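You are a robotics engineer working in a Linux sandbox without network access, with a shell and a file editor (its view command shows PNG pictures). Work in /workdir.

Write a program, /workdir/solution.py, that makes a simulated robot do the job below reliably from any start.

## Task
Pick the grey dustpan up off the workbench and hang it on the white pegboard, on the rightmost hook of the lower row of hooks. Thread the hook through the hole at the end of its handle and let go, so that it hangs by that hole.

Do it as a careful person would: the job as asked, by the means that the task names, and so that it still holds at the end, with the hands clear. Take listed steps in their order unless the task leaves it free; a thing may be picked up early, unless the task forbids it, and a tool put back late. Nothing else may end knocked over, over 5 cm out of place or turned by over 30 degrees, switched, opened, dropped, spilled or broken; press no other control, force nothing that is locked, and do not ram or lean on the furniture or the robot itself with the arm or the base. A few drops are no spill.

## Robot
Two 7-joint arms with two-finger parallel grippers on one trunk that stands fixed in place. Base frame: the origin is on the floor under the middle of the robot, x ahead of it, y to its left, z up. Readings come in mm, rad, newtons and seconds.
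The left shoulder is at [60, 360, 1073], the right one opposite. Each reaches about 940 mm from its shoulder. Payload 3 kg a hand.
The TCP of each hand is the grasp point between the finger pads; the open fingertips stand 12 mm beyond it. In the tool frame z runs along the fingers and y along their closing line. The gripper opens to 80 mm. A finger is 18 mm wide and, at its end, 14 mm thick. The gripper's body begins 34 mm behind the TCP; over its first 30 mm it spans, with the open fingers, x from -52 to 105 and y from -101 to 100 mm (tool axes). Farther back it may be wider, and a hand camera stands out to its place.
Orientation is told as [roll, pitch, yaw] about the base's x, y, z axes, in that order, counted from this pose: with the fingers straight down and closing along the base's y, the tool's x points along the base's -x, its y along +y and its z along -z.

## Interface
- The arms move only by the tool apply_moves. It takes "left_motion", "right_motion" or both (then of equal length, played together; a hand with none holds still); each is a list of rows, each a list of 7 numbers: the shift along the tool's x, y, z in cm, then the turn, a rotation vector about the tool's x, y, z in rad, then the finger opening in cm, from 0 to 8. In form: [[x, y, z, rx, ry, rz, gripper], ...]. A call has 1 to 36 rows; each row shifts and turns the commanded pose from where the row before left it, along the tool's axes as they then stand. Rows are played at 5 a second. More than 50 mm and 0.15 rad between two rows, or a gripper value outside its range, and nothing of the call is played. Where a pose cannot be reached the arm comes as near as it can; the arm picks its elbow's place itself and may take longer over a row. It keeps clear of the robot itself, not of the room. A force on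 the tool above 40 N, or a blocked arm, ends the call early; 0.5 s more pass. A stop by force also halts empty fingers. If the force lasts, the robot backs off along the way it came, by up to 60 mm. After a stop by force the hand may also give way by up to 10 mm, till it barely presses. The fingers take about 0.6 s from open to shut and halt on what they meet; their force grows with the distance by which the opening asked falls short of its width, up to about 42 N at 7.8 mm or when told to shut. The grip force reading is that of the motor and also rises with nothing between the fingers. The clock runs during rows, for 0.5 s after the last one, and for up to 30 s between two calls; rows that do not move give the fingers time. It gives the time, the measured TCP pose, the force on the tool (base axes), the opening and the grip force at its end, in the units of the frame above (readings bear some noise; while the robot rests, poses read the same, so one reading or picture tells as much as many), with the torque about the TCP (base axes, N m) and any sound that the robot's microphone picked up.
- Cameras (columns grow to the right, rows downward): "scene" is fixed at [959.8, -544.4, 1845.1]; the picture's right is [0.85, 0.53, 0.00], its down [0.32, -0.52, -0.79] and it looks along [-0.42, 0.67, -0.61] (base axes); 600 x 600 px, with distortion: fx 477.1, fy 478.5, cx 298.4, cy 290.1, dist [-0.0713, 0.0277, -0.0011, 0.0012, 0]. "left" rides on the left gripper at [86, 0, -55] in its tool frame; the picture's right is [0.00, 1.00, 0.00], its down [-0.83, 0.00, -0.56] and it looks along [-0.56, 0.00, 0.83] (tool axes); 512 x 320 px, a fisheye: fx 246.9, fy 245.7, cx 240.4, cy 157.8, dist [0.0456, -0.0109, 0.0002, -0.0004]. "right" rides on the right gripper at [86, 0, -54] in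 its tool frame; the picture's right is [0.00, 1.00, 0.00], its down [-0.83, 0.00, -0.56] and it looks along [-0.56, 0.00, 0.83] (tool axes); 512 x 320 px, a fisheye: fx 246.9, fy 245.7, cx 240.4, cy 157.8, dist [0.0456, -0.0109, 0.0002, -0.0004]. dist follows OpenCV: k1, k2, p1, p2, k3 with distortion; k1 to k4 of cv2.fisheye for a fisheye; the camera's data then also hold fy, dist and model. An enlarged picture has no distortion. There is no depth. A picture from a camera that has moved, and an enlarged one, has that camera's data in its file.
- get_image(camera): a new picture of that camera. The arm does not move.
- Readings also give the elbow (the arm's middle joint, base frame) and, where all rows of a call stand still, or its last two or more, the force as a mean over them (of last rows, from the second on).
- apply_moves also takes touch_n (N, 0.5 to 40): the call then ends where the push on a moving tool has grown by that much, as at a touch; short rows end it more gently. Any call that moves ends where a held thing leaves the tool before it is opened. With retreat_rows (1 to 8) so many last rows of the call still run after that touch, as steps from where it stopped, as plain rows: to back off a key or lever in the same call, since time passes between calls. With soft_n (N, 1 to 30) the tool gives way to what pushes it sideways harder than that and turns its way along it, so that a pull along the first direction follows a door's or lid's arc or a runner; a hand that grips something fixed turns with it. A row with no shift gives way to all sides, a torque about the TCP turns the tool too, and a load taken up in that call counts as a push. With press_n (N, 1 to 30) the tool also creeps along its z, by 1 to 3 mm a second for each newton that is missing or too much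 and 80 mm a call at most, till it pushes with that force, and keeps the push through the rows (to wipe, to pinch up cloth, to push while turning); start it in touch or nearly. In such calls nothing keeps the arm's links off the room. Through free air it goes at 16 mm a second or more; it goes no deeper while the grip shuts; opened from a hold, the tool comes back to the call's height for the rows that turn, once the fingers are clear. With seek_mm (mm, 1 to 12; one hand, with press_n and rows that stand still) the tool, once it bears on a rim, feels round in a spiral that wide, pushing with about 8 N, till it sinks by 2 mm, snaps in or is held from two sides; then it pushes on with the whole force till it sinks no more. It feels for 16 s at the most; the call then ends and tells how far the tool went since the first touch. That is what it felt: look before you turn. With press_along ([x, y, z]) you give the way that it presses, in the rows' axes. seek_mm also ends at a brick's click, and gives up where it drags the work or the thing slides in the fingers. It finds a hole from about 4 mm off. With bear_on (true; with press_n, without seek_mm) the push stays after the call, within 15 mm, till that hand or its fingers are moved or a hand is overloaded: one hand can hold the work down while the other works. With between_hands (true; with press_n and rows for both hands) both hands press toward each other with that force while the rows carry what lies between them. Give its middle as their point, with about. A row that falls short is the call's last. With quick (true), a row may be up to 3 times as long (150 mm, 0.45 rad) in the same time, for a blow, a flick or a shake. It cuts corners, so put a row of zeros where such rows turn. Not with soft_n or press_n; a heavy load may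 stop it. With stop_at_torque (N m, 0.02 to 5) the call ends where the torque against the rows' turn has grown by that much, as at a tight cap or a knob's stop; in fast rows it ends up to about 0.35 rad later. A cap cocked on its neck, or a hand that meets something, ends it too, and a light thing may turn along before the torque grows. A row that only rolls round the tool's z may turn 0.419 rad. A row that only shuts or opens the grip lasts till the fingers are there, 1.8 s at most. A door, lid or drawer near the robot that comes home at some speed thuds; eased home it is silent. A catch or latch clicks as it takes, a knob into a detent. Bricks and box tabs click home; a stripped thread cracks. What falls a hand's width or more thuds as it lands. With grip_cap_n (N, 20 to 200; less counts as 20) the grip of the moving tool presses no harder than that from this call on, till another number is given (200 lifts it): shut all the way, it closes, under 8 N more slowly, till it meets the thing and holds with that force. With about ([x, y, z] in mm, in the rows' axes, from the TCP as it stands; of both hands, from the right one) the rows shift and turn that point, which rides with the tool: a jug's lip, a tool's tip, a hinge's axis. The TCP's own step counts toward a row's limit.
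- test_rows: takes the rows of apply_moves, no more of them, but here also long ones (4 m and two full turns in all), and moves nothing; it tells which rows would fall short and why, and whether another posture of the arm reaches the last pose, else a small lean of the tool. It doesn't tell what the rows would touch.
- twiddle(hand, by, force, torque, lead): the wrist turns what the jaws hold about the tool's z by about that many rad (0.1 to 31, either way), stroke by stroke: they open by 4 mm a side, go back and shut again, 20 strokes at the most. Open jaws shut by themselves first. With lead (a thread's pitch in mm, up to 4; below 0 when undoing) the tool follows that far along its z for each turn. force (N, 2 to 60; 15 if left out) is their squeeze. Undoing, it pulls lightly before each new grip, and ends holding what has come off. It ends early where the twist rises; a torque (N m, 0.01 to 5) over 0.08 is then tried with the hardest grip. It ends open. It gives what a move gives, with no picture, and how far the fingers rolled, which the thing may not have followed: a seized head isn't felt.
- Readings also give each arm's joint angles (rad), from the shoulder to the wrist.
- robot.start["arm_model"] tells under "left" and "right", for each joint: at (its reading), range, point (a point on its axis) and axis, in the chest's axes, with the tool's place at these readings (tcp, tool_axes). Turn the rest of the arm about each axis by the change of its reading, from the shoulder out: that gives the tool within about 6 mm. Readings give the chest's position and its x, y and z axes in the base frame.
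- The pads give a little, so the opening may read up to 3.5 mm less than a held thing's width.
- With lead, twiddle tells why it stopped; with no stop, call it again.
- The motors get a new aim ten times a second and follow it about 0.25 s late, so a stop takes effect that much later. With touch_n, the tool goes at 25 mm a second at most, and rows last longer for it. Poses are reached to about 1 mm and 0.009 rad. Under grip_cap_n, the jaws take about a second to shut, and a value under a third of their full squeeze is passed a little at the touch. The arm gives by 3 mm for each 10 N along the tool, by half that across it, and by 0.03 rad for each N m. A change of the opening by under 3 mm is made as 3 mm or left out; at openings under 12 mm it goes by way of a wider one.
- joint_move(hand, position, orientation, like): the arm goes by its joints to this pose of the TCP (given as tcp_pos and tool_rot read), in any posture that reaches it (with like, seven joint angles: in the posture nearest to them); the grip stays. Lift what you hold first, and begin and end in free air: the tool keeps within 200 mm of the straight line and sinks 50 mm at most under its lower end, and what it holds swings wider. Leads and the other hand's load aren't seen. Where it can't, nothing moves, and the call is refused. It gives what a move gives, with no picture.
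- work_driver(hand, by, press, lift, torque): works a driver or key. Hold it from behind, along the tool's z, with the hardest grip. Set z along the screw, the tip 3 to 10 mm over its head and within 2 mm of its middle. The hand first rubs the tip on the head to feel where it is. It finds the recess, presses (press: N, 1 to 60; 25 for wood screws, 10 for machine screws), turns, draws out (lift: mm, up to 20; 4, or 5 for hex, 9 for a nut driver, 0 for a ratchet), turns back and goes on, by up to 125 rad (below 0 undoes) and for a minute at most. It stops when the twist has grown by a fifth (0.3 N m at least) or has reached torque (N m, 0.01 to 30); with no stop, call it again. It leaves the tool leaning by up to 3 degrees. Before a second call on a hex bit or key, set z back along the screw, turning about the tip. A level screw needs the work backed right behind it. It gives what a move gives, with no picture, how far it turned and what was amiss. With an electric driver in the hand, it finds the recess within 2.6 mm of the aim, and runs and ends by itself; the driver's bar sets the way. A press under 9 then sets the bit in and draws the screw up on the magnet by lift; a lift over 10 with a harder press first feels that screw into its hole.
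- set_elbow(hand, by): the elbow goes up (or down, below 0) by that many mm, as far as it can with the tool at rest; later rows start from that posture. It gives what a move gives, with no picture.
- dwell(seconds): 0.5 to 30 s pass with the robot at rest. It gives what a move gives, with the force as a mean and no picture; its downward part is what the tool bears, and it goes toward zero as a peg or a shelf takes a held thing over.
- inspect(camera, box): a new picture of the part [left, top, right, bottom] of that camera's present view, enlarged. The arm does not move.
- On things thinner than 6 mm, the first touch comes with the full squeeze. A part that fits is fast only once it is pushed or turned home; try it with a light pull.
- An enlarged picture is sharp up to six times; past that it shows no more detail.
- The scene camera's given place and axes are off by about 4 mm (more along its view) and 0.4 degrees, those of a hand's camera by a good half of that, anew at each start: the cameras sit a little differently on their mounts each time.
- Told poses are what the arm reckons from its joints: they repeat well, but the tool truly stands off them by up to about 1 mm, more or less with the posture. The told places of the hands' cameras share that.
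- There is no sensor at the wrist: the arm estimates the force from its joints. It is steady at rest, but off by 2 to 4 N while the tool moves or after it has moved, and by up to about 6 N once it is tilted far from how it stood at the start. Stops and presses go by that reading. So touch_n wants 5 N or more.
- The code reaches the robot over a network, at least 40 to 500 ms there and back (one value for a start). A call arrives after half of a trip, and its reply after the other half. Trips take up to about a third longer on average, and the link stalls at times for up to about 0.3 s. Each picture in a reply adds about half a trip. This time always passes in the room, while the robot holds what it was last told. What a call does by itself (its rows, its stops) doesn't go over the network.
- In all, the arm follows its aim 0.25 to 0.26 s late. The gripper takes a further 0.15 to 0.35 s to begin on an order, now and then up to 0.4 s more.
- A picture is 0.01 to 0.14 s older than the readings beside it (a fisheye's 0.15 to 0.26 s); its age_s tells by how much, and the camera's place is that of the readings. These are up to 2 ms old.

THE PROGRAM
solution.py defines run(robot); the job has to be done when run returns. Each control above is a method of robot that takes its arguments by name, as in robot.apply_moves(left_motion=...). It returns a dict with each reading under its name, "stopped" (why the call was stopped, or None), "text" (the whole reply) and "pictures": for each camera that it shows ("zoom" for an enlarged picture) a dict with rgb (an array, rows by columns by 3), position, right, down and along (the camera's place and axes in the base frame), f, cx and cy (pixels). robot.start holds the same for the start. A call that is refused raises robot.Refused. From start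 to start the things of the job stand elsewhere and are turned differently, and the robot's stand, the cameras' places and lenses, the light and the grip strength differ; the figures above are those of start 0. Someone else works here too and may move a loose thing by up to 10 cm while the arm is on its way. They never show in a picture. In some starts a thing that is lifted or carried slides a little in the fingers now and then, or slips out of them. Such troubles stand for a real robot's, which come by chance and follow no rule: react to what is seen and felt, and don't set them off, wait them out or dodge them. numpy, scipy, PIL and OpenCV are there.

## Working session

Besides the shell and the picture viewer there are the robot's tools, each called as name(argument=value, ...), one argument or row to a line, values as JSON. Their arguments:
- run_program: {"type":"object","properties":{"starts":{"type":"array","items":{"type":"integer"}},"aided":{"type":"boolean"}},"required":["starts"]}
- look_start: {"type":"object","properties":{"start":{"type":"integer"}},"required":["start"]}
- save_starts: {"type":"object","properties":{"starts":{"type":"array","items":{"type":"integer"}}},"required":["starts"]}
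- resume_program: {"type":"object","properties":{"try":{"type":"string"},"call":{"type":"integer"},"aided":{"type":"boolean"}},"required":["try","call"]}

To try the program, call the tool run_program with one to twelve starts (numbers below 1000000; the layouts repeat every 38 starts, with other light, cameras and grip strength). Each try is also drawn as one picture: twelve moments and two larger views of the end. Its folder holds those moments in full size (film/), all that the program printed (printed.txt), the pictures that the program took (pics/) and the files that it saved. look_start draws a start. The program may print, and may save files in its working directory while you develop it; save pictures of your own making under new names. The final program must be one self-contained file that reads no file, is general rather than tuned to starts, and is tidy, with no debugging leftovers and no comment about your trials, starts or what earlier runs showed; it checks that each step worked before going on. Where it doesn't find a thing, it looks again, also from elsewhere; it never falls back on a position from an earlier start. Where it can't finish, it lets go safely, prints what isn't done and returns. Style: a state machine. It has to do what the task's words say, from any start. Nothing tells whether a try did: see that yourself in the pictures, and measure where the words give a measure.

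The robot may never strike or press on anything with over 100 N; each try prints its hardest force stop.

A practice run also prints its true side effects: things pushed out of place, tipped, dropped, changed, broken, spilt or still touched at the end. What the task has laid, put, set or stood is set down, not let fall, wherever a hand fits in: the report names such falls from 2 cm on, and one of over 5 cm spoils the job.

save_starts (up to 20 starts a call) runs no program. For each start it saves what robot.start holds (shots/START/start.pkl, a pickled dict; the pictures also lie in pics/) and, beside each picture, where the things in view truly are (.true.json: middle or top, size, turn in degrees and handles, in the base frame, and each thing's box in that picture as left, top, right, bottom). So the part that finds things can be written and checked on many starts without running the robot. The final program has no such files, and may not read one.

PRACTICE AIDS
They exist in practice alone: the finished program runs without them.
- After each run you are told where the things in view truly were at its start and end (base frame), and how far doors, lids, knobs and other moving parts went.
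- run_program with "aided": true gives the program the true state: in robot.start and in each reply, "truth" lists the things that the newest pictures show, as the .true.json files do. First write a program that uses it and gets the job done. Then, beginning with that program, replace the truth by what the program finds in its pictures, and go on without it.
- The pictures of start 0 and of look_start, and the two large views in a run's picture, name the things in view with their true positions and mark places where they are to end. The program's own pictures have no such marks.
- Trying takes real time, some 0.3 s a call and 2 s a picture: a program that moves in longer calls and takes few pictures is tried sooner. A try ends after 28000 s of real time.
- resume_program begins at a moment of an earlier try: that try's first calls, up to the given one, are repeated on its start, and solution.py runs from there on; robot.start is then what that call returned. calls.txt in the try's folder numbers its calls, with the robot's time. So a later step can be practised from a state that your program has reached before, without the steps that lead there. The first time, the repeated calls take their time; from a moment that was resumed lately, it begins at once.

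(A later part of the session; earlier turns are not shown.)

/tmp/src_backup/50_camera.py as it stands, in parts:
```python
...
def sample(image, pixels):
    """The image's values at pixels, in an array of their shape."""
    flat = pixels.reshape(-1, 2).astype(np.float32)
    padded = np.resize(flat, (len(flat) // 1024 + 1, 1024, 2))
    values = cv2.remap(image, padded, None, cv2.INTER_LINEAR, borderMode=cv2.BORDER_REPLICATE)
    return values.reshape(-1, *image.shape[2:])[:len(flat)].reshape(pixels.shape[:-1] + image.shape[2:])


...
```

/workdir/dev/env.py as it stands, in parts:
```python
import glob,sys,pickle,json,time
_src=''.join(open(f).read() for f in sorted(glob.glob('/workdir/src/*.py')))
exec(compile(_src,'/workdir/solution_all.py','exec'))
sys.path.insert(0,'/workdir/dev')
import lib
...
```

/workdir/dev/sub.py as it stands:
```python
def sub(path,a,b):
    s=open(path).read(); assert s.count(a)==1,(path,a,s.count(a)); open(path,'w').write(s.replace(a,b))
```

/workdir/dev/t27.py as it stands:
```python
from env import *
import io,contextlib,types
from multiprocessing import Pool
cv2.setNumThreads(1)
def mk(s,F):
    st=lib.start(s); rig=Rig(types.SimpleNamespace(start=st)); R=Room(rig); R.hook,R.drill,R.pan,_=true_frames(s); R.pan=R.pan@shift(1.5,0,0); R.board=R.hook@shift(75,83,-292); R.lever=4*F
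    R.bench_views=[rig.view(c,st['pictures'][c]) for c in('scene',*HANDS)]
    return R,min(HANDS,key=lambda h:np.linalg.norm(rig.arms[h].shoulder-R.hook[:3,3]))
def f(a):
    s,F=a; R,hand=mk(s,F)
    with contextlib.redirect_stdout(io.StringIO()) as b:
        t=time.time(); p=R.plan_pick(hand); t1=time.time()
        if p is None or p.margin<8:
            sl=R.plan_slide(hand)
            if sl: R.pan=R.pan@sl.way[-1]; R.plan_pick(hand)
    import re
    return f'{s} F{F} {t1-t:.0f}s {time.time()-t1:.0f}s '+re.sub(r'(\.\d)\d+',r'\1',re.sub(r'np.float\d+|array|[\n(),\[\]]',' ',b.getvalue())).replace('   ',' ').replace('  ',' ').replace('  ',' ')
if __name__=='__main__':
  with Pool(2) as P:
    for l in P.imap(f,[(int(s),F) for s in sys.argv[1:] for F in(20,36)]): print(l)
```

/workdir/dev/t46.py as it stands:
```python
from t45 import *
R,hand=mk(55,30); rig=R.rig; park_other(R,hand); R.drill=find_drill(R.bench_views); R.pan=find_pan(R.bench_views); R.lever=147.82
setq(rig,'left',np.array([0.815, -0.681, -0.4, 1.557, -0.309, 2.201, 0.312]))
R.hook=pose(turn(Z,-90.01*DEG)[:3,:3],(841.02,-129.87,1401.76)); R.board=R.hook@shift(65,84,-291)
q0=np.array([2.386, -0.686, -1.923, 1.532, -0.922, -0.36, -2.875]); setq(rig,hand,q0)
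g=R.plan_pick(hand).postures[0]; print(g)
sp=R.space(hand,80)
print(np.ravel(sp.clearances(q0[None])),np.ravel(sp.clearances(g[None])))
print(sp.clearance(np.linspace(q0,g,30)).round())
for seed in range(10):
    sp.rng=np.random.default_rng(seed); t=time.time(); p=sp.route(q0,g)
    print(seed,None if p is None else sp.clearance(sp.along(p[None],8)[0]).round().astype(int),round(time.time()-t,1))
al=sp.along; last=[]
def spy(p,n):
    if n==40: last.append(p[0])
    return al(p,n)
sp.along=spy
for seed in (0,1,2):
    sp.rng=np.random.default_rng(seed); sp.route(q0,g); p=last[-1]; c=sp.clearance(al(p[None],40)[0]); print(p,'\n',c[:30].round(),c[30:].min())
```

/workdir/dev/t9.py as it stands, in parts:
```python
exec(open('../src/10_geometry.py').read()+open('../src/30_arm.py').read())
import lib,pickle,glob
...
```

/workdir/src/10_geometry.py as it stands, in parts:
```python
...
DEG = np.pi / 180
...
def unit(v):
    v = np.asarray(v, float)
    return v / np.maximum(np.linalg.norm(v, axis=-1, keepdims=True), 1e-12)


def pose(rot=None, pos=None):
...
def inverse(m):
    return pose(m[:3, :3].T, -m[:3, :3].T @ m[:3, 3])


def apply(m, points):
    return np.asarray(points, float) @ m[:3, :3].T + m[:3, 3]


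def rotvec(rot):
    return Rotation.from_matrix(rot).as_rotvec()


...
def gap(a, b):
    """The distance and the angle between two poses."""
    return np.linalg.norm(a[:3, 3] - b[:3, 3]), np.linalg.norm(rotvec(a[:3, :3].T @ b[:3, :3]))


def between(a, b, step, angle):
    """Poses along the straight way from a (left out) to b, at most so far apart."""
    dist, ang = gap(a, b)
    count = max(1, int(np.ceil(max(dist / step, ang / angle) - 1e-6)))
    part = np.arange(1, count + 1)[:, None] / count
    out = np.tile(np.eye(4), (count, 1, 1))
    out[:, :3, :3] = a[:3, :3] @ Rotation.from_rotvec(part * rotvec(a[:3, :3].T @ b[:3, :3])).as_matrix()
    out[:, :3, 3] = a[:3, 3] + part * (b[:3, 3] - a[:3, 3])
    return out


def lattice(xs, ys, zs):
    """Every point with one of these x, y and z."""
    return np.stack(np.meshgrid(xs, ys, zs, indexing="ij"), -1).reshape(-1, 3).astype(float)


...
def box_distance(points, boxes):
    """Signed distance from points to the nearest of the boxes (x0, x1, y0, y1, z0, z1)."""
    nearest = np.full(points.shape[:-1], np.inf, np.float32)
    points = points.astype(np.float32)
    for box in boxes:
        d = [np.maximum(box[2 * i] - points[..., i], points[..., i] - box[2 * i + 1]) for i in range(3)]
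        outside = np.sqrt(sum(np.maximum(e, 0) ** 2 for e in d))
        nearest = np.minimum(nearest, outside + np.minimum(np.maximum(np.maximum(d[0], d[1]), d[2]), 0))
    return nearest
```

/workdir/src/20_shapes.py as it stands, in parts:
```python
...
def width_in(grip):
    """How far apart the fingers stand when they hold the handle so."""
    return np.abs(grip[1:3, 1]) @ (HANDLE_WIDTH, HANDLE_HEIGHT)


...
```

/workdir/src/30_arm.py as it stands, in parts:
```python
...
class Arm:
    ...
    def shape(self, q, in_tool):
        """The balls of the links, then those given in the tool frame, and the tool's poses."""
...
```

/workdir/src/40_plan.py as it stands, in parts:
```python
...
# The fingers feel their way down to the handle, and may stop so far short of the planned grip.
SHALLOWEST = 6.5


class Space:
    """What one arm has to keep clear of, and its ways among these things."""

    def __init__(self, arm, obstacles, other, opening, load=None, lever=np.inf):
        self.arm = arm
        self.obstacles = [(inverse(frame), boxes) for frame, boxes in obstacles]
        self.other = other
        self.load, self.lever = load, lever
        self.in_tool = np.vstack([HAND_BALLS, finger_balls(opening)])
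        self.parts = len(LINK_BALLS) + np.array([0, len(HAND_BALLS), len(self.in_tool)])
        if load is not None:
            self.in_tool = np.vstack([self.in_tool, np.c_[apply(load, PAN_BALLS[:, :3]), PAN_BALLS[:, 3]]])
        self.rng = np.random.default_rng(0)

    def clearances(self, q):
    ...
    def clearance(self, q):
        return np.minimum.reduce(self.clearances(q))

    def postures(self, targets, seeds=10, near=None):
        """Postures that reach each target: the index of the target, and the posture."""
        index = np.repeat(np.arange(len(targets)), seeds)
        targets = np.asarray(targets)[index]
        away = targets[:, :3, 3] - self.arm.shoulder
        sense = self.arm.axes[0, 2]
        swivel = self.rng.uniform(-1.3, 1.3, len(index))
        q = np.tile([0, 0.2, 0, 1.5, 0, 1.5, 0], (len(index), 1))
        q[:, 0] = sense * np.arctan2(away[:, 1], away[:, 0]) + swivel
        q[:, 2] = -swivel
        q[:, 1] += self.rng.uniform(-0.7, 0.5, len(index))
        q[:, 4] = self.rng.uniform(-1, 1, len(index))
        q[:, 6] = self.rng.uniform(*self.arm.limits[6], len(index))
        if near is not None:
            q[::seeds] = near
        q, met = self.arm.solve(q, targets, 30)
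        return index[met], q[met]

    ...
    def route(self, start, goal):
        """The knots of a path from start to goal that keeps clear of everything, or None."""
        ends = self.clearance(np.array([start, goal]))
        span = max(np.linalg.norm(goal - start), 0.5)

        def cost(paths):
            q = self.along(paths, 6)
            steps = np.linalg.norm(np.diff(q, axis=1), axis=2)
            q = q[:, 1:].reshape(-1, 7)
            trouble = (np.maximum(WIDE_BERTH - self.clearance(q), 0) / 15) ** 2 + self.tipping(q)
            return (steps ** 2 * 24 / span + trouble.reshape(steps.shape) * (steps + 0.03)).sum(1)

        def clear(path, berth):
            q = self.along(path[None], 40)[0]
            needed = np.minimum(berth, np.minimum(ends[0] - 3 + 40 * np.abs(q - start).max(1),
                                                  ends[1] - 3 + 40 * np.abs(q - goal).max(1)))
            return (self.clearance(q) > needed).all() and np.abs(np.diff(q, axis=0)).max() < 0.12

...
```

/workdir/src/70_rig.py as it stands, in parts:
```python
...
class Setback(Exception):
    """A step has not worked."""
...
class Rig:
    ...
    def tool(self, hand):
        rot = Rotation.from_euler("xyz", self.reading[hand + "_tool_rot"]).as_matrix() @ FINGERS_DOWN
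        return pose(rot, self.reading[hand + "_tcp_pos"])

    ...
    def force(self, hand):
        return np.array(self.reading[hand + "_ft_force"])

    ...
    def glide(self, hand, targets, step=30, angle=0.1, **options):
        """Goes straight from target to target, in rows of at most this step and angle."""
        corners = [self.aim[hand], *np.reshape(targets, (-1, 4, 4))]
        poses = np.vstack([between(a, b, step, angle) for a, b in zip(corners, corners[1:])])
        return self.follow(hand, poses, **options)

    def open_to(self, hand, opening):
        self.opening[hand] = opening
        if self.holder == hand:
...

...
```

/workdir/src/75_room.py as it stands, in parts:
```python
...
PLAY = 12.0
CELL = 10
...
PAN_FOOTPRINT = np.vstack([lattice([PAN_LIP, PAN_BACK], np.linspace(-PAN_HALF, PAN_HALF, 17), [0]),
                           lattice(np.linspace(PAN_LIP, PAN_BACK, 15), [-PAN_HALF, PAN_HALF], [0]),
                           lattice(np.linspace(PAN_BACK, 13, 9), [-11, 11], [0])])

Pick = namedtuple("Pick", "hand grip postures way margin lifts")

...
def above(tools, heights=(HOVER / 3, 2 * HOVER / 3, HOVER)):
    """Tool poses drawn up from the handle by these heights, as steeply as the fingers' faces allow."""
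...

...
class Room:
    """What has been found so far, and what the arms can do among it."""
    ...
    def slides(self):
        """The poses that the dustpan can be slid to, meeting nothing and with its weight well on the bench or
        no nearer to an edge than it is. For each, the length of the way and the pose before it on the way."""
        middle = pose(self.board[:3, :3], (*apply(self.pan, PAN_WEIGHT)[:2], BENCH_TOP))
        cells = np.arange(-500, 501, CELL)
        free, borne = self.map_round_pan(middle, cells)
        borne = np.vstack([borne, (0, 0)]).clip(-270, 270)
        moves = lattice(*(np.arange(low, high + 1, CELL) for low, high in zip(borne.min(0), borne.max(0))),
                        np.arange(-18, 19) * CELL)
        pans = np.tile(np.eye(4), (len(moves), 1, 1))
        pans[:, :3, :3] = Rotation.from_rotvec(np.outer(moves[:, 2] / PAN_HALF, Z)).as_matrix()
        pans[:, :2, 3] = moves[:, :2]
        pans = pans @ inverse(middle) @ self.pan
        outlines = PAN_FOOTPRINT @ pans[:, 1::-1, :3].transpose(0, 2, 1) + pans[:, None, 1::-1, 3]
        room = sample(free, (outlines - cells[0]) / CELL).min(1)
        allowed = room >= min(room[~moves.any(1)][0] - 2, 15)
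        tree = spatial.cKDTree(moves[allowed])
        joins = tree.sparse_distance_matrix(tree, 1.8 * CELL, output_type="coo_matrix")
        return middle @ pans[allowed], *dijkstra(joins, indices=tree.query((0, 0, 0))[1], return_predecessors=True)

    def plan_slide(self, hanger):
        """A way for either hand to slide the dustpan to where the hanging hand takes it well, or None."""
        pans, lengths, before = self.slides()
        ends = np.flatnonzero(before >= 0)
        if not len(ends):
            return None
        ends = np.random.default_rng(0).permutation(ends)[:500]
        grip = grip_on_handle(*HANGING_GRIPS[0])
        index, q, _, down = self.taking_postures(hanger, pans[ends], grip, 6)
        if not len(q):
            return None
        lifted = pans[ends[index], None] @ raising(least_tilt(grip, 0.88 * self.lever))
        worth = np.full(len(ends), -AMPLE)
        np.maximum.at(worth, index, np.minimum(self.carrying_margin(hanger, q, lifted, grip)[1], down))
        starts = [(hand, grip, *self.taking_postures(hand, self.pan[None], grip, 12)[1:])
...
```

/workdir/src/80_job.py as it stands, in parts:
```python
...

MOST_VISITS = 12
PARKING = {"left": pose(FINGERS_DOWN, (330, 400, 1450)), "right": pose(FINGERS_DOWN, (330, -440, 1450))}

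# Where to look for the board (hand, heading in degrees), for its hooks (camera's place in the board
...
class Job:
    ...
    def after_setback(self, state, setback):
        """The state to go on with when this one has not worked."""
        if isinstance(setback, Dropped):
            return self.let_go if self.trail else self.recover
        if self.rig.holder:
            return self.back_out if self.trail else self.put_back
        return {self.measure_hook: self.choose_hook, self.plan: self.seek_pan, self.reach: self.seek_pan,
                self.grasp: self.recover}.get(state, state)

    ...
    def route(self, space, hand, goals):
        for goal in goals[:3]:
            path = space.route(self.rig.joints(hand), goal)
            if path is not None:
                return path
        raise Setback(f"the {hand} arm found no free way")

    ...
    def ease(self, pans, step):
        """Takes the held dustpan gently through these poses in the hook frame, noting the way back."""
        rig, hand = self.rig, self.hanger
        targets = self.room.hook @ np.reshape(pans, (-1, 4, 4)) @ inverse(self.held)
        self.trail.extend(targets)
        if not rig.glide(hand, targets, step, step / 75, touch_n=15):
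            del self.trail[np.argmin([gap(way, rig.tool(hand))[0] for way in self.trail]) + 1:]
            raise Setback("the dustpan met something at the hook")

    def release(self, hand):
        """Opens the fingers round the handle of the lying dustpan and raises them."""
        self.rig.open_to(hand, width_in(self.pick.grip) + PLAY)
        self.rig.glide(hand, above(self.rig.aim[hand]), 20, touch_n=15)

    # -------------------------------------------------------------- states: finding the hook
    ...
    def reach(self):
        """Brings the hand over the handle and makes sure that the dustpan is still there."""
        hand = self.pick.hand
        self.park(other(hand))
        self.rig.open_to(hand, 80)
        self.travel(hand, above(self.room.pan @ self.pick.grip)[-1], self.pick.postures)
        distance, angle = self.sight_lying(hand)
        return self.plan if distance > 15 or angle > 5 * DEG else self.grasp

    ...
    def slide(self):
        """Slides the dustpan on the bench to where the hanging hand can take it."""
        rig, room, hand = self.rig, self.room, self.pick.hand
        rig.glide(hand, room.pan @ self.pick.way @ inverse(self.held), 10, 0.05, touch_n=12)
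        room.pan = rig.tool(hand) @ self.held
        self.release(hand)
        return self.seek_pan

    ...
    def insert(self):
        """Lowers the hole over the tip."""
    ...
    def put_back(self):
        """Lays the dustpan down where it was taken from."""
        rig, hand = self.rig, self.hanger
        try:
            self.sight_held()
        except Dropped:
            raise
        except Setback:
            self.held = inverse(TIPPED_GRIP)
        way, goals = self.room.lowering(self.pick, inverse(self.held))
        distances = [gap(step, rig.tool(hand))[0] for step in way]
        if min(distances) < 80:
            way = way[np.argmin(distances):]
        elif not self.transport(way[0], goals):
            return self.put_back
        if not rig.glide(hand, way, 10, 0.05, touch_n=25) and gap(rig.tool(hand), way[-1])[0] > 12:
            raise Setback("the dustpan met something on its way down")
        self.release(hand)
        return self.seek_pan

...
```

```bash
cd /workdir; cat dev/sub.py; cat > /tmp/p.py <<'E'
import sys; sys.path.insert(0,'/workdir/dev')
from sub import sub
g,p,r,j=('/workdir/src/'+n for n in('10_geometry.py','40_plan.py','75_room.py','80_job.py'))
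sub(g,'''def between(a, b, step, angle):''','''def nearest(poses, to):
    """The index of the pose that lies nearest to another."""
    return np.argmin([gap(one, to)[0] for one in poses])


def between(a, b, step, angle):''')
sub(g,'''    nearest = np.full(points.shape[:-1], np.inf, np.float32)''','''    least = np.full(points.shape[:-1], np.inf, np.float32)''')
sub(g,'''        nearest = np.minimum(nearest, outside + np.minimum(np.maximum(np.maximum(d[0], d[1]), d[2]), 0))
    return nearest''','''        least = np.minimum(least, outside + np.minimum(np.maximum(np.maximum(d[0], d[1]), d[2]), 0))
    return least''')
sub(p,'''SHALLOWEST = 6.5
''','''SHALLOWEST = 6.5

# All searches draw from one generator, so that a search that is repeated tries other ways.
DRAW = np.random.default_rng(0)
''')
s=open(p).read().replace("        self.rng = np.random.default_rng(0)\n","").replace("self.rng.","DRAW."); open(p,'w').write(s)
sub(p,'''        ends = self.clearance(np.array([start, goal]))
''','''        ends = self.clearance(np.array([start, goal]))
        ends = np.minimum(ends - 3, 0.6 * ends)
''')
sub(p,'''np.minimum(ends[0] - 3 + 40 * np.abs(q - start).max(1),
                                                  ends[1] - 3 + 40 * np.abs(q - goal).max(1)))''','''np.minimum(ends[0] + 40 * np.abs(q - start).max(1),
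                                                  ends[1] + 40 * np.abs(q - goal).max(1)))''')
sub(r,'''np.linspace(PAN_BACK, 13, 9), [-11, 11], [0])])
''','''np.linspace(PAN_BACK, 13, 9), [-11, 11], [0])])
FINGERS_FOOTPRINT = lattice(np.linspace(-80, -20, 5), [-27, 27], [0])
''')
sub(r,'''        outlines = PAN_FOOTPRINT @ pans[:, 1::-1, :3].transpose(0, 2, 1) + pans[:, None, 1::-1, 3]
        room = sample(free, (outlines - cells[0]) / CELL).min(1)
        allowed = room >= min(room[~moves.any(1)][0] - 2, 15)
''','''        allowed = np.ones(len(moves), bool)
        for footprint in (PAN_FOOTPRINT, FINGERS_FOOTPRINT):
            outlines = footprint @ pans[:, 1::-1, :3].transpose(0, 2, 1) + pans[:, None, 1::-1, 3]
            room = sample(free, (outlines - cells[0]) / CELL).min(1)
            allowed &= room >= min(room[~moves.any(1)][0] - 2, 15)
''')
sub(r,'np.random.default_rng(0).permutation(ends)','DRAW.permutation(ends)')
sub(j,'''MOST_VISITS = 12
''','''MOST_VISITS = 12
CLEAR_OF_PAN = BENCH_TOP + 110
''')
sub(j,'''        return {self.measure_hook: self.choose_hook, self.plan: self.seek_pan, self.reach: self.seek_pan,
                self.grasp: self.recover}.get(state, state)''','''        if state in (self.grasp, self.slide, self.put_back):
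            return self.recover
        if state in (self.plan, self.reach):
            return self.seek_pan
        return self.choose_hook if state == self.measure_hook else state''')
sub(j,'''        for goal in goals[:3]:
''','''        for goal in (*goals[:3], *goals[:1]):
''')
sub(j,'''            del self.trail[np.argmin([gap(way, rig.tool(hand))[0] for way in self.trail]) + 1:]''','''            del self.trail[nearest(self.trail, rig.tool(hand)) + 1:]''')
sub(j,'''        """Opens the fingers round the handle of the lying dustpan and raises them."""
        self.rig.open_to(hand, width_in(self.pick.grip) + PLAY)
        self.rig.glide(hand, above(self.rig.aim[hand]), 20, touch_n=15)
''','''        """Opens the fingers round the handle of the lying dustpan and raises them, giving way to what they rub on."""
        rig = self.rig
        rig.open_to(hand, width_in(self.pick.grip) + PLAY)
        top = above(rig.aim[hand])[-1]
        for _ in range(5):
            if rig.glide(hand, top, 20, touch_n=15) or rig.tool(hand)[2, 3] > CLEAR_OF_PAN:
                return
            aside = pose(pos=3 * unit(rig.force(hand) * (1, 1, 0)))
            print("aside", rig.force(hand))  # DEV
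            rig.glide(hand, aside @ rig.aim[hand])
            top = aside @ top
        raise Setback("the hand met something as it rose from the handle")
''')
sub(j,'''        return self.plan if distance > 15 or angle > 5 * DEG else self.grasp''','''        return self.plan if distance > np.clip(self.pick.margin, 4, 15) or angle > 5 * DEG else self.grasp''')
sub(j,'''        """Slides the dustpan on the bench to where the hanging hand can take it."""
        rig, room, hand = self.rig, self.room, self.pick.hand
        rig.glide(hand, room.pan @ self.pick.way @ inverse(self.held), 10, 0.05, touch_n=12)
''','''        """Slides the dustpan on the bench to where the hanging hand can take it. It backs off from what it meets."""
        rig, room, hand = self.rig, self.room, self.pick.hand
        way = [rig.aim[hand], *room.pan @ self.pick.way @ inverse(self.held)]
        if not rig.glide(hand, way[1:], 10, 0.05, touch_n=12):
            rig.glide(hand, way[max(nearest(way, rig.tool(hand)) - 1, 0)], 10, 0.05)
''')
sub(j,'''        distances = [gap(step, rig.tool(hand))[0] for step in way]
        if min(distances) < 80:
            way = way[np.argmin(distances):]
''','''        first = nearest(way, rig.tool(hand))
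        if gap(way[first], rig.tool(hand))[0] < 80:
            way = way[first:]
''')
E
python3 /tmp/p.py; grep -n "nearest\b" src/*.py | grep -v '"""' ; dev/build.sh; cd dev; sed -i 's/sp.rng=np.random.default_rng(seed); //' t46.py t45.py;  OMP_NUM_THREADS=1 python3 t46.py | sed -n 6,18p | cut -c1-150; OMP_NUM_THREADS=1 python3 t27.py 112 74 8 28 46 84 66 17 | cut -c1-420
```

```text
def sub(path,a,b):
    s=open(path).read(); assert s.count(a)==1,(path,a,s.count(a)); open(path,'w').write(s.replace(a,b))
src/10_geometry.py:78:def nearest(poses, to):
src/80_job.py:163:            del self.trail[nearest(self.trail, rig.tool(hand)) + 1:]
src/80_job.py:312:            rig.glide(hand, way[max(nearest(way, rig.tool(hand)) - 1, 0)], 10, 0.05)
src/80_job.py:436:        first = nearest(way, rig.tool(hand))
[ 43.3   58.62  16.47 200.  ] [ 67.92  86.64  67.91 200.  ]
[ 16.  28.  26.  21.  19.  21.  27.  35.  41.  31.  21.  12.   4.  -4. -11. -17. -18. -17. -13. -12.  -8.  -4.  -2.   3.  -2.   6.  26.  49.  61.  68.
0 [ 16  22  44  66  84  92 100 110 120 119 119 119 119 120 121 122 123 126 128 118 109 102  97  95  94  83  73  66  62  53  47  63  68] 0.5
1 [ 16  19  35  52  71  82  91 102 113 110 108 109 110 113 118 120 112 106 100  95  91  87  84  82  81  73  66  62  59  44  45  63  68] 0.4
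2 [ 16  26  51  77 104 124 130 133 137 140 135 125 119 113 109  94  78  77  77  77  77  77  78  79  80  68  60  54  51  51  53  59  68] 0.4
3 [16 32 48 51 49 51 58 70 63 62 63 62 61 61 62 65 69 71 73 76 77 67 59 52 46 47 48 49 52 55 52 55 68] 0.4
4 [ 16  26  48  72  96 118 120 121 123 131 138 146 153 148 144 140 137 136 136 135 126 117 109 101  94  77  64  54  48  47  50  57  68] 0.4
5 [ 16  28  54  81  94 104 115 127 133 136 139 143 146 149 153 156 156 156 152 144 137 131 125 120 115 101  89  79  71  64  33  53  68] 0.4
6 [ 16  33  49  64  71  71  70  69  70  72  77  84  88  89  89  90  92 106 119 130 141 152 137 104  66  60  62  65  55  47  56  60  68] 0.4
7 [ 16  21  40  60  80  93 100 109 118 112 107 102  94  88  84  82  82  92 102 100  93  86  81  76  55  51  53  55  54  53  52  56  68] 0.4
8 [ 16  25  47  71  96 122 134 138 142 143 144 145 146 147 147 148 149 155 156 156 156 152 142 133 124 105  90  77  68  62  46  62  68] 0.4
9 [ 16  30  58  88 119 140 146 153 156 156 156 156 156 156 156 156 156 156 156 152 140 129 118 108  98  82  69  59  53  51  53  58  68] 0.4
[[ 2.39 -0.69 -1.92  1.53 -0.92 -0.36 -2.88]
112 F20 2s 7s pick -12.2 3.0 -75.0 4.0 4.0 46.9 1.0 -0.9 -0.1 2.7 -0.8 1.8 -1.0 0.9 -0. -0.5 1.5 -0.5 0.7 -2.6 slide 3579 25.0 'right' 5.8 0.9 0. 0.1 -30.  0. -1. 0. 0.  0.1 0. -0.9 -3.7 5.2 183.7 0.  0. 0. -61.5 pick 26.0 25.0 -75.0 19.9 19.9 46.9 1.5 0.5 -1.2 1.7 -0.3 2.1 -0.8 2.0 -0.4 -1.2 1.7 -1.4 0.8 -2.1 
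112 F36 2s 7s pick -12.2 5.9 -75.0 4.0 4.0 3.7 0.7 -1.2 -0.9 2.9 -1. 1.4 -1.3 0.8 0.1 -0.4 1.1 -0.1 1.3 -2.9 slide 3579 25.0 'right' 4.9 0.9 0. -0.1 -60.  0. -1. 0. 0.  -0.1 0. -0.9 -6.5 -43.6 74.1 0. 0. 0. 56.8 pick 22.6 25.0 -75.0 19.9 19.9 3.7 1.0 -0.6 -0.8 2.7 -1.1 0.7 -1.9 0.8 -0.0 -0.3 1.5 -0.3 0.9 -2.7 
74 F20 1s 5s pick -13.8 1.1 -75.0 4.0 4.0 46.9 0.8 -0.9 0.0 2.7 -0.7 1.7 -1.1 0.5 -0. -0.0 1.5 -0.5 0.7 -2.6 slide 1583 15.6 'right' 5.3 0.9 0. 0.1 -30.  0. -1. 0. 0.  0.1 0. -0.9 -3.7 -13.1 93.4 0.  0. 0. -37.8 pick 13.0 19.1 -75.0 28.0 28.0 46.9 1.6 -0.2 -0.8 2.2 -0.7 2.2 -0.5 1. -0.0 -0.6 1.7 -1.2 0.3 -2.0 
74 F36 2s 9s pick -11.4 7.1 -75.0 4.0 4.0 3.7 0.8 -1.3 -0.9 2.8 -1.0 1.5 -1.3 0.8 0.1 -0.4 1.1 -0.1 1.3 -2.9 slide 1583 25.0 'right' -0.4 -0.9 -0. -0.1 -60.  -0. 1. 0. 0.  0.1 0. -0.9 -6.5 217.1 -151.4 0. 0. 0. 37.8 pick 17.9 23.6 -75.0 12.0 12.0 3.7 0.2 -0.8 -1.0 2.7 -0.9 0.8 -2.7 0.8 0.0 -0.3 1.3 -0.2 1.1 -2.8 pick 13.7 20.6 -75.0 19.9 19.9 3.7 0.2 -1.0 -1.1 2.8 -1.2 0.8 -2.6 0.6 -0.0 -0.1 1.5 -0.3 0.9 -2.7 
8 F20 0s 4s slide 372 13.7 'right' 13.7 -0.8 -0. -0.5 -30.  -0. 1. 0. 0.  0.5 0. -0.8 -3.7 -20.8 88.1 -0. 0. 0. -4.7 pick 7.9 15.4 -75.0 12.0 12.0 46.9 1.0 -0.5 -0.5 2.4 -0.8 2.0 -0.6 1.7 -0.5 -1.1 1.7 -1.2 0.8 -2.4 
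8 F36 0s 4s slide 372 14.7 'right' 14.7 -0.8 -0. -0.5 -30.  -0. 1. 0. 0.  0.5 0. -0.8 -3.7 -32.0 96.8 -0. 0. 0. -9.4 pick 7.4 13.6 -75.0 19.9 19.9 13.7 0.6 -0.7 -0.5 2.7 -0.8 1.5 -0.7 1.8 -0.5 -1.1 1.6 -0.9 1.1 -2.6 
28 F20 2s 6s pick -27.3 0.0 -75.0 36.0 1.8 6.9 0.5 -0.8 -0.6 3.0 -1.5 0.4 -1.7 0.5 0.0 -0.0 1.5 -0.4 0.8 -2.7 slide 380 6.6 'right' 6.6 0.9 0. 0.1 -60.  0.0 -0.9 -0.4 0.  0.1 0.4 -0.8 -6.5 67.7 34.8 0. 0. 0. 14.2 pick 13.0 25.0 -75.0 36.0 11.8 16.9 0.5 -0.5 -0.4 2.7 -2.0 0.1 -1.2 0.7 -0.0 -0.3 1.6 -0.6 0.6 -2.5 
28 F36 3s 0s pick 14.4 24.1 -75.0 4.0 4.0 3.7 1.3 -1.1 -1.0 2.7 -1.0 1.2 -2.1 0.9 0.2 -0.5 1.1 -0.0 1.3 -2.9 
46 F20 0s 4s slide 554 11.4 'right' 11.1 0.8 0. -0.5 -30.  0. -1. 0. 0.  -0.5 0. -0.8 -3.7 -19.6 78.1 -0. 0. 0. 0. pick 6.4 16.6 -75.0 4.0 4.0 46.9 1.1 -0.7 -0.5 2.5 -0.8 2.0 -0.7 1.3 -0.2 -0.9 1.7 -0.6 0.7 -2.7 
46 F36 0s 4s slide 554 12.9 'right' 12.9 -0.8 -0. -0.5 -30.  -0. 1. 0. 0.  0.5 0. -0.8 -3.7 -20.8 88.1 -0. 0. 0. -4.7 pick 7.2 15.7 -75.0 12.0 12.0 13.7 0.8 -1.1 -0.8 2.7 -1.0 1.7 -0.7 1.7 -0.3 -1.2 1.4 -0.5 1.1 -2.8 
84 F20 0s 4s slide 554 12.5 'right' 12.5 0.8 0. -0.5 -30.  0. -1. 0. 0.  -0.5 0. -0.8 -3.7 -29.6 76.9 -0. 0. 0. 0. pick 5.1 13.6 -75.0 12.0 12.0 46.9 1.1 -0.6 -0.4 2.4 -0.9 2.0 -0.6 1.7 -0.5 -1.1 1.7 -1.2 0.8 -2.4 
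84 F36 0s 4s slide 554 12.4 'right' 12.3 -0.8 -0. -0.5 -30.  -0. 1. 0. 0.  0.5 0. -0.8 -3.7 -9.7 79.4 -0. 0. 0. 0. pick 7.0 15.1 -75.0 12.0 12.0 13.7 0.7 -1.0 -0.7 2.7 -1.0 1.6 -0.9 2.1 -0.6 -1.1 1.4 -1.0 1.3 -2.6 
66 F20 3s 4s pick -16.4 7.8 -75.0 28.0 13.8 26.9 0.1 -0.8 0.5 2.8 2.3 -0.3 1.4 0.0 -0.0 0.3 1.7 -0.6 0.5 -2.5 pick -20.3 8.9 -75.0 28.0 3.8 16.9 0.2 -0.5 0.3 2.7 2.3 -0.3 1.3 0.0 -0. 0.4 1.5 -0.5 0.7 -2.6 slide 232 -25.0 'right' -25.0 0.9 0. 0.1 -60.  0. -1. 0. 0.  0.1 0. -0.9 -6.5 -0.7 9.9 0. 0. 0. 0. pick -26.1 0.7 -75.0 36.0 1.8 6.9 0.6 -0.8 -0.6 3.0 -1.6 0.5 -1.6 0.8 0.0 -0.4 1.5 -0.4 0.8 -2.7 
66 F36 2s 0s pick 14.2 23.6 -75.0 4.0 4.0 3.7 1.2 -1.0 -1.0 2.7 -1.0 1.2 -2.1 1. 0.2 -0.6 1.1 -0.0 1.3 -2.9 
17 F20 2s 0s pick -2.0 9.6 -75.0 4.0 4.0 46.9 1.0 -1.0 -0.2 2.7 -0.9 1.8 -1.0 0.6 0.0 -0.2 1.4 -0.3 0.7 -2.8 
17 F36 2s 0s pick 1.1 14.0 -75.0 4.0 4.0 3.7 0.6 -1. -0.8 2.8 -0.9 1.2 -1.5 0.6 0.3 -0.4 0.9 -0.0 1.3 -3.0 
```

```bash
cd /workdir/dev; cat > t47.py <<'E'
import t27
from t27 import *
import env
def f(a):
    s,F,w=a; G=Room.slides.__globals__; G['FINGERS_FOOTPRINT']=lattice(np.linspace(-80,-20,5),[-w,w],[0])
    R,hand=mk(s,F); out=[]
    for k in range(3):
        with contextlib.redirect_stdout(io.StringIO()) as b: sl=R.plan_slide(hand)
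        out.append((b.getvalue().split()[1] if b.getvalue() else '-')+(f' {sl.hand[0]} m{sl.margin:.0f} {(apply(sl.way[-1],PAN_WEIGHT)-PAN_WEIGHT)[:2].round()} {rotvec(sl.way[-1][:3,:3])[2]/DEG:.0f}' if sl else ' none'))
    return f'{s} F{F} w{w} '+' | '.join(out)
if __name__=='__main__':
  with Pool(2) as P:
    for l in P.imap(f,[(int(s),20,w) for s in sys.argv[1:] for w in(11,22,27)]): print(l)
E
OMP_NUM_THREADS=1 python3 t47.py 66 28 112 74 150 8
```

```text
66 F20 w11 249 r m-25 [-0. -0.] -5 | 249 r m-25 [-1. 10.] 0 | 249 r m-25 [-0. -0.] -5
66 F20 w22 241 r m-25 [  1. -10.] 0 | 241 r m-25 [-0. -0.] -5 | 241 r m-25 [-1. 10.] 0
66 F20 w27 232 r m-25 [  1. -10.] 0 | 232 r m-25 [-0. -0.] -5 | 232 r m-25 [  1. -10.] 0
28 F20 w11 397 r m7 [78. 36.] 9 | 397 r m6 [68. 35.] 14 | 397 r m6 [68. 35.] 9
28 F20 w22 389 r m10 [78. 36.] 9 | 389 r m6 [68. 35.] 9 | 389 r m9 [78. 36.] 9
28 F20 w27 380 r m7 [68. 35.] 9 | 380 r m3 [58. 34.] 9 | 380 r m7 [68. 35.] 9
112 F20 w11 3584 r m2 [  1. 175.] -57 | 3584 r m6 [ -2. 143.] -62 | 3584 r m6 [ -3. 166.] -71
112 F20 w22 3578 r m6 [  6. 161.] -62 | 3578 r m8 [  1. 175.] -71 | 3578 r m6 [  2. 152.] -62
112 F20 w27 3579 r m6 [  6. 161.] -57 | 3579 r m6 [-15. 138.] -62 | 3579 r m6 [ -1. 121.] -52
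74 F20 w11 1588 r m4 [ -1. 121.] -52 | 1588 r m6 [ -1. 121.] -52 | 1588 r m5 [-4. 89.] -33
74 F20 w22 1583 r m5 [ -9. 103.] -43 | 1583 r m7 [ -5. 112.] -47 | 1583 r m7 [ -1. 121.] -52
74 F20 w27 1583 r m6 [ -1. 121.] -52 | 1583 r m6 [ -1. 121.] -52 | 1583 r m7 [ -5. 112.] -47
150 F20 w11 1792 r m5 [ -6. 134.] -57 | 1792 r m3 [  2. 152.] -52 | 1792 r m6 [-10. 125.] -47
150 F20 w22 1786 r m6 [ -2. 143.] -52 | 1786 r m6 [ -2. 143.] -57 | 1786 r m6 [-10. 125.] -47
150 F20 w27 1789 r m6 [ -2. 143.] -62 | 1789 r m6 [ -2. 143.] -52 | 1789 r m6 [  6. 161.] -57
8 F20 w11 423 r m15 [-32.  97.] -5 | 423 r m17 [-32.  97.] -5 | 423 r m15 [-33. 107.] -9
8 F20 w22 392 r m16 [-32.  97.] -9 | 392 r m17 [-33. 107.] -9 | 392 r m14 [-32.  97.] -5
8 F20 w27 372 r m14 [-31.  87.] -9 | 372 r m17 [-32.  97.] -9 | 372 r m13 [-21.  88.] -5
```

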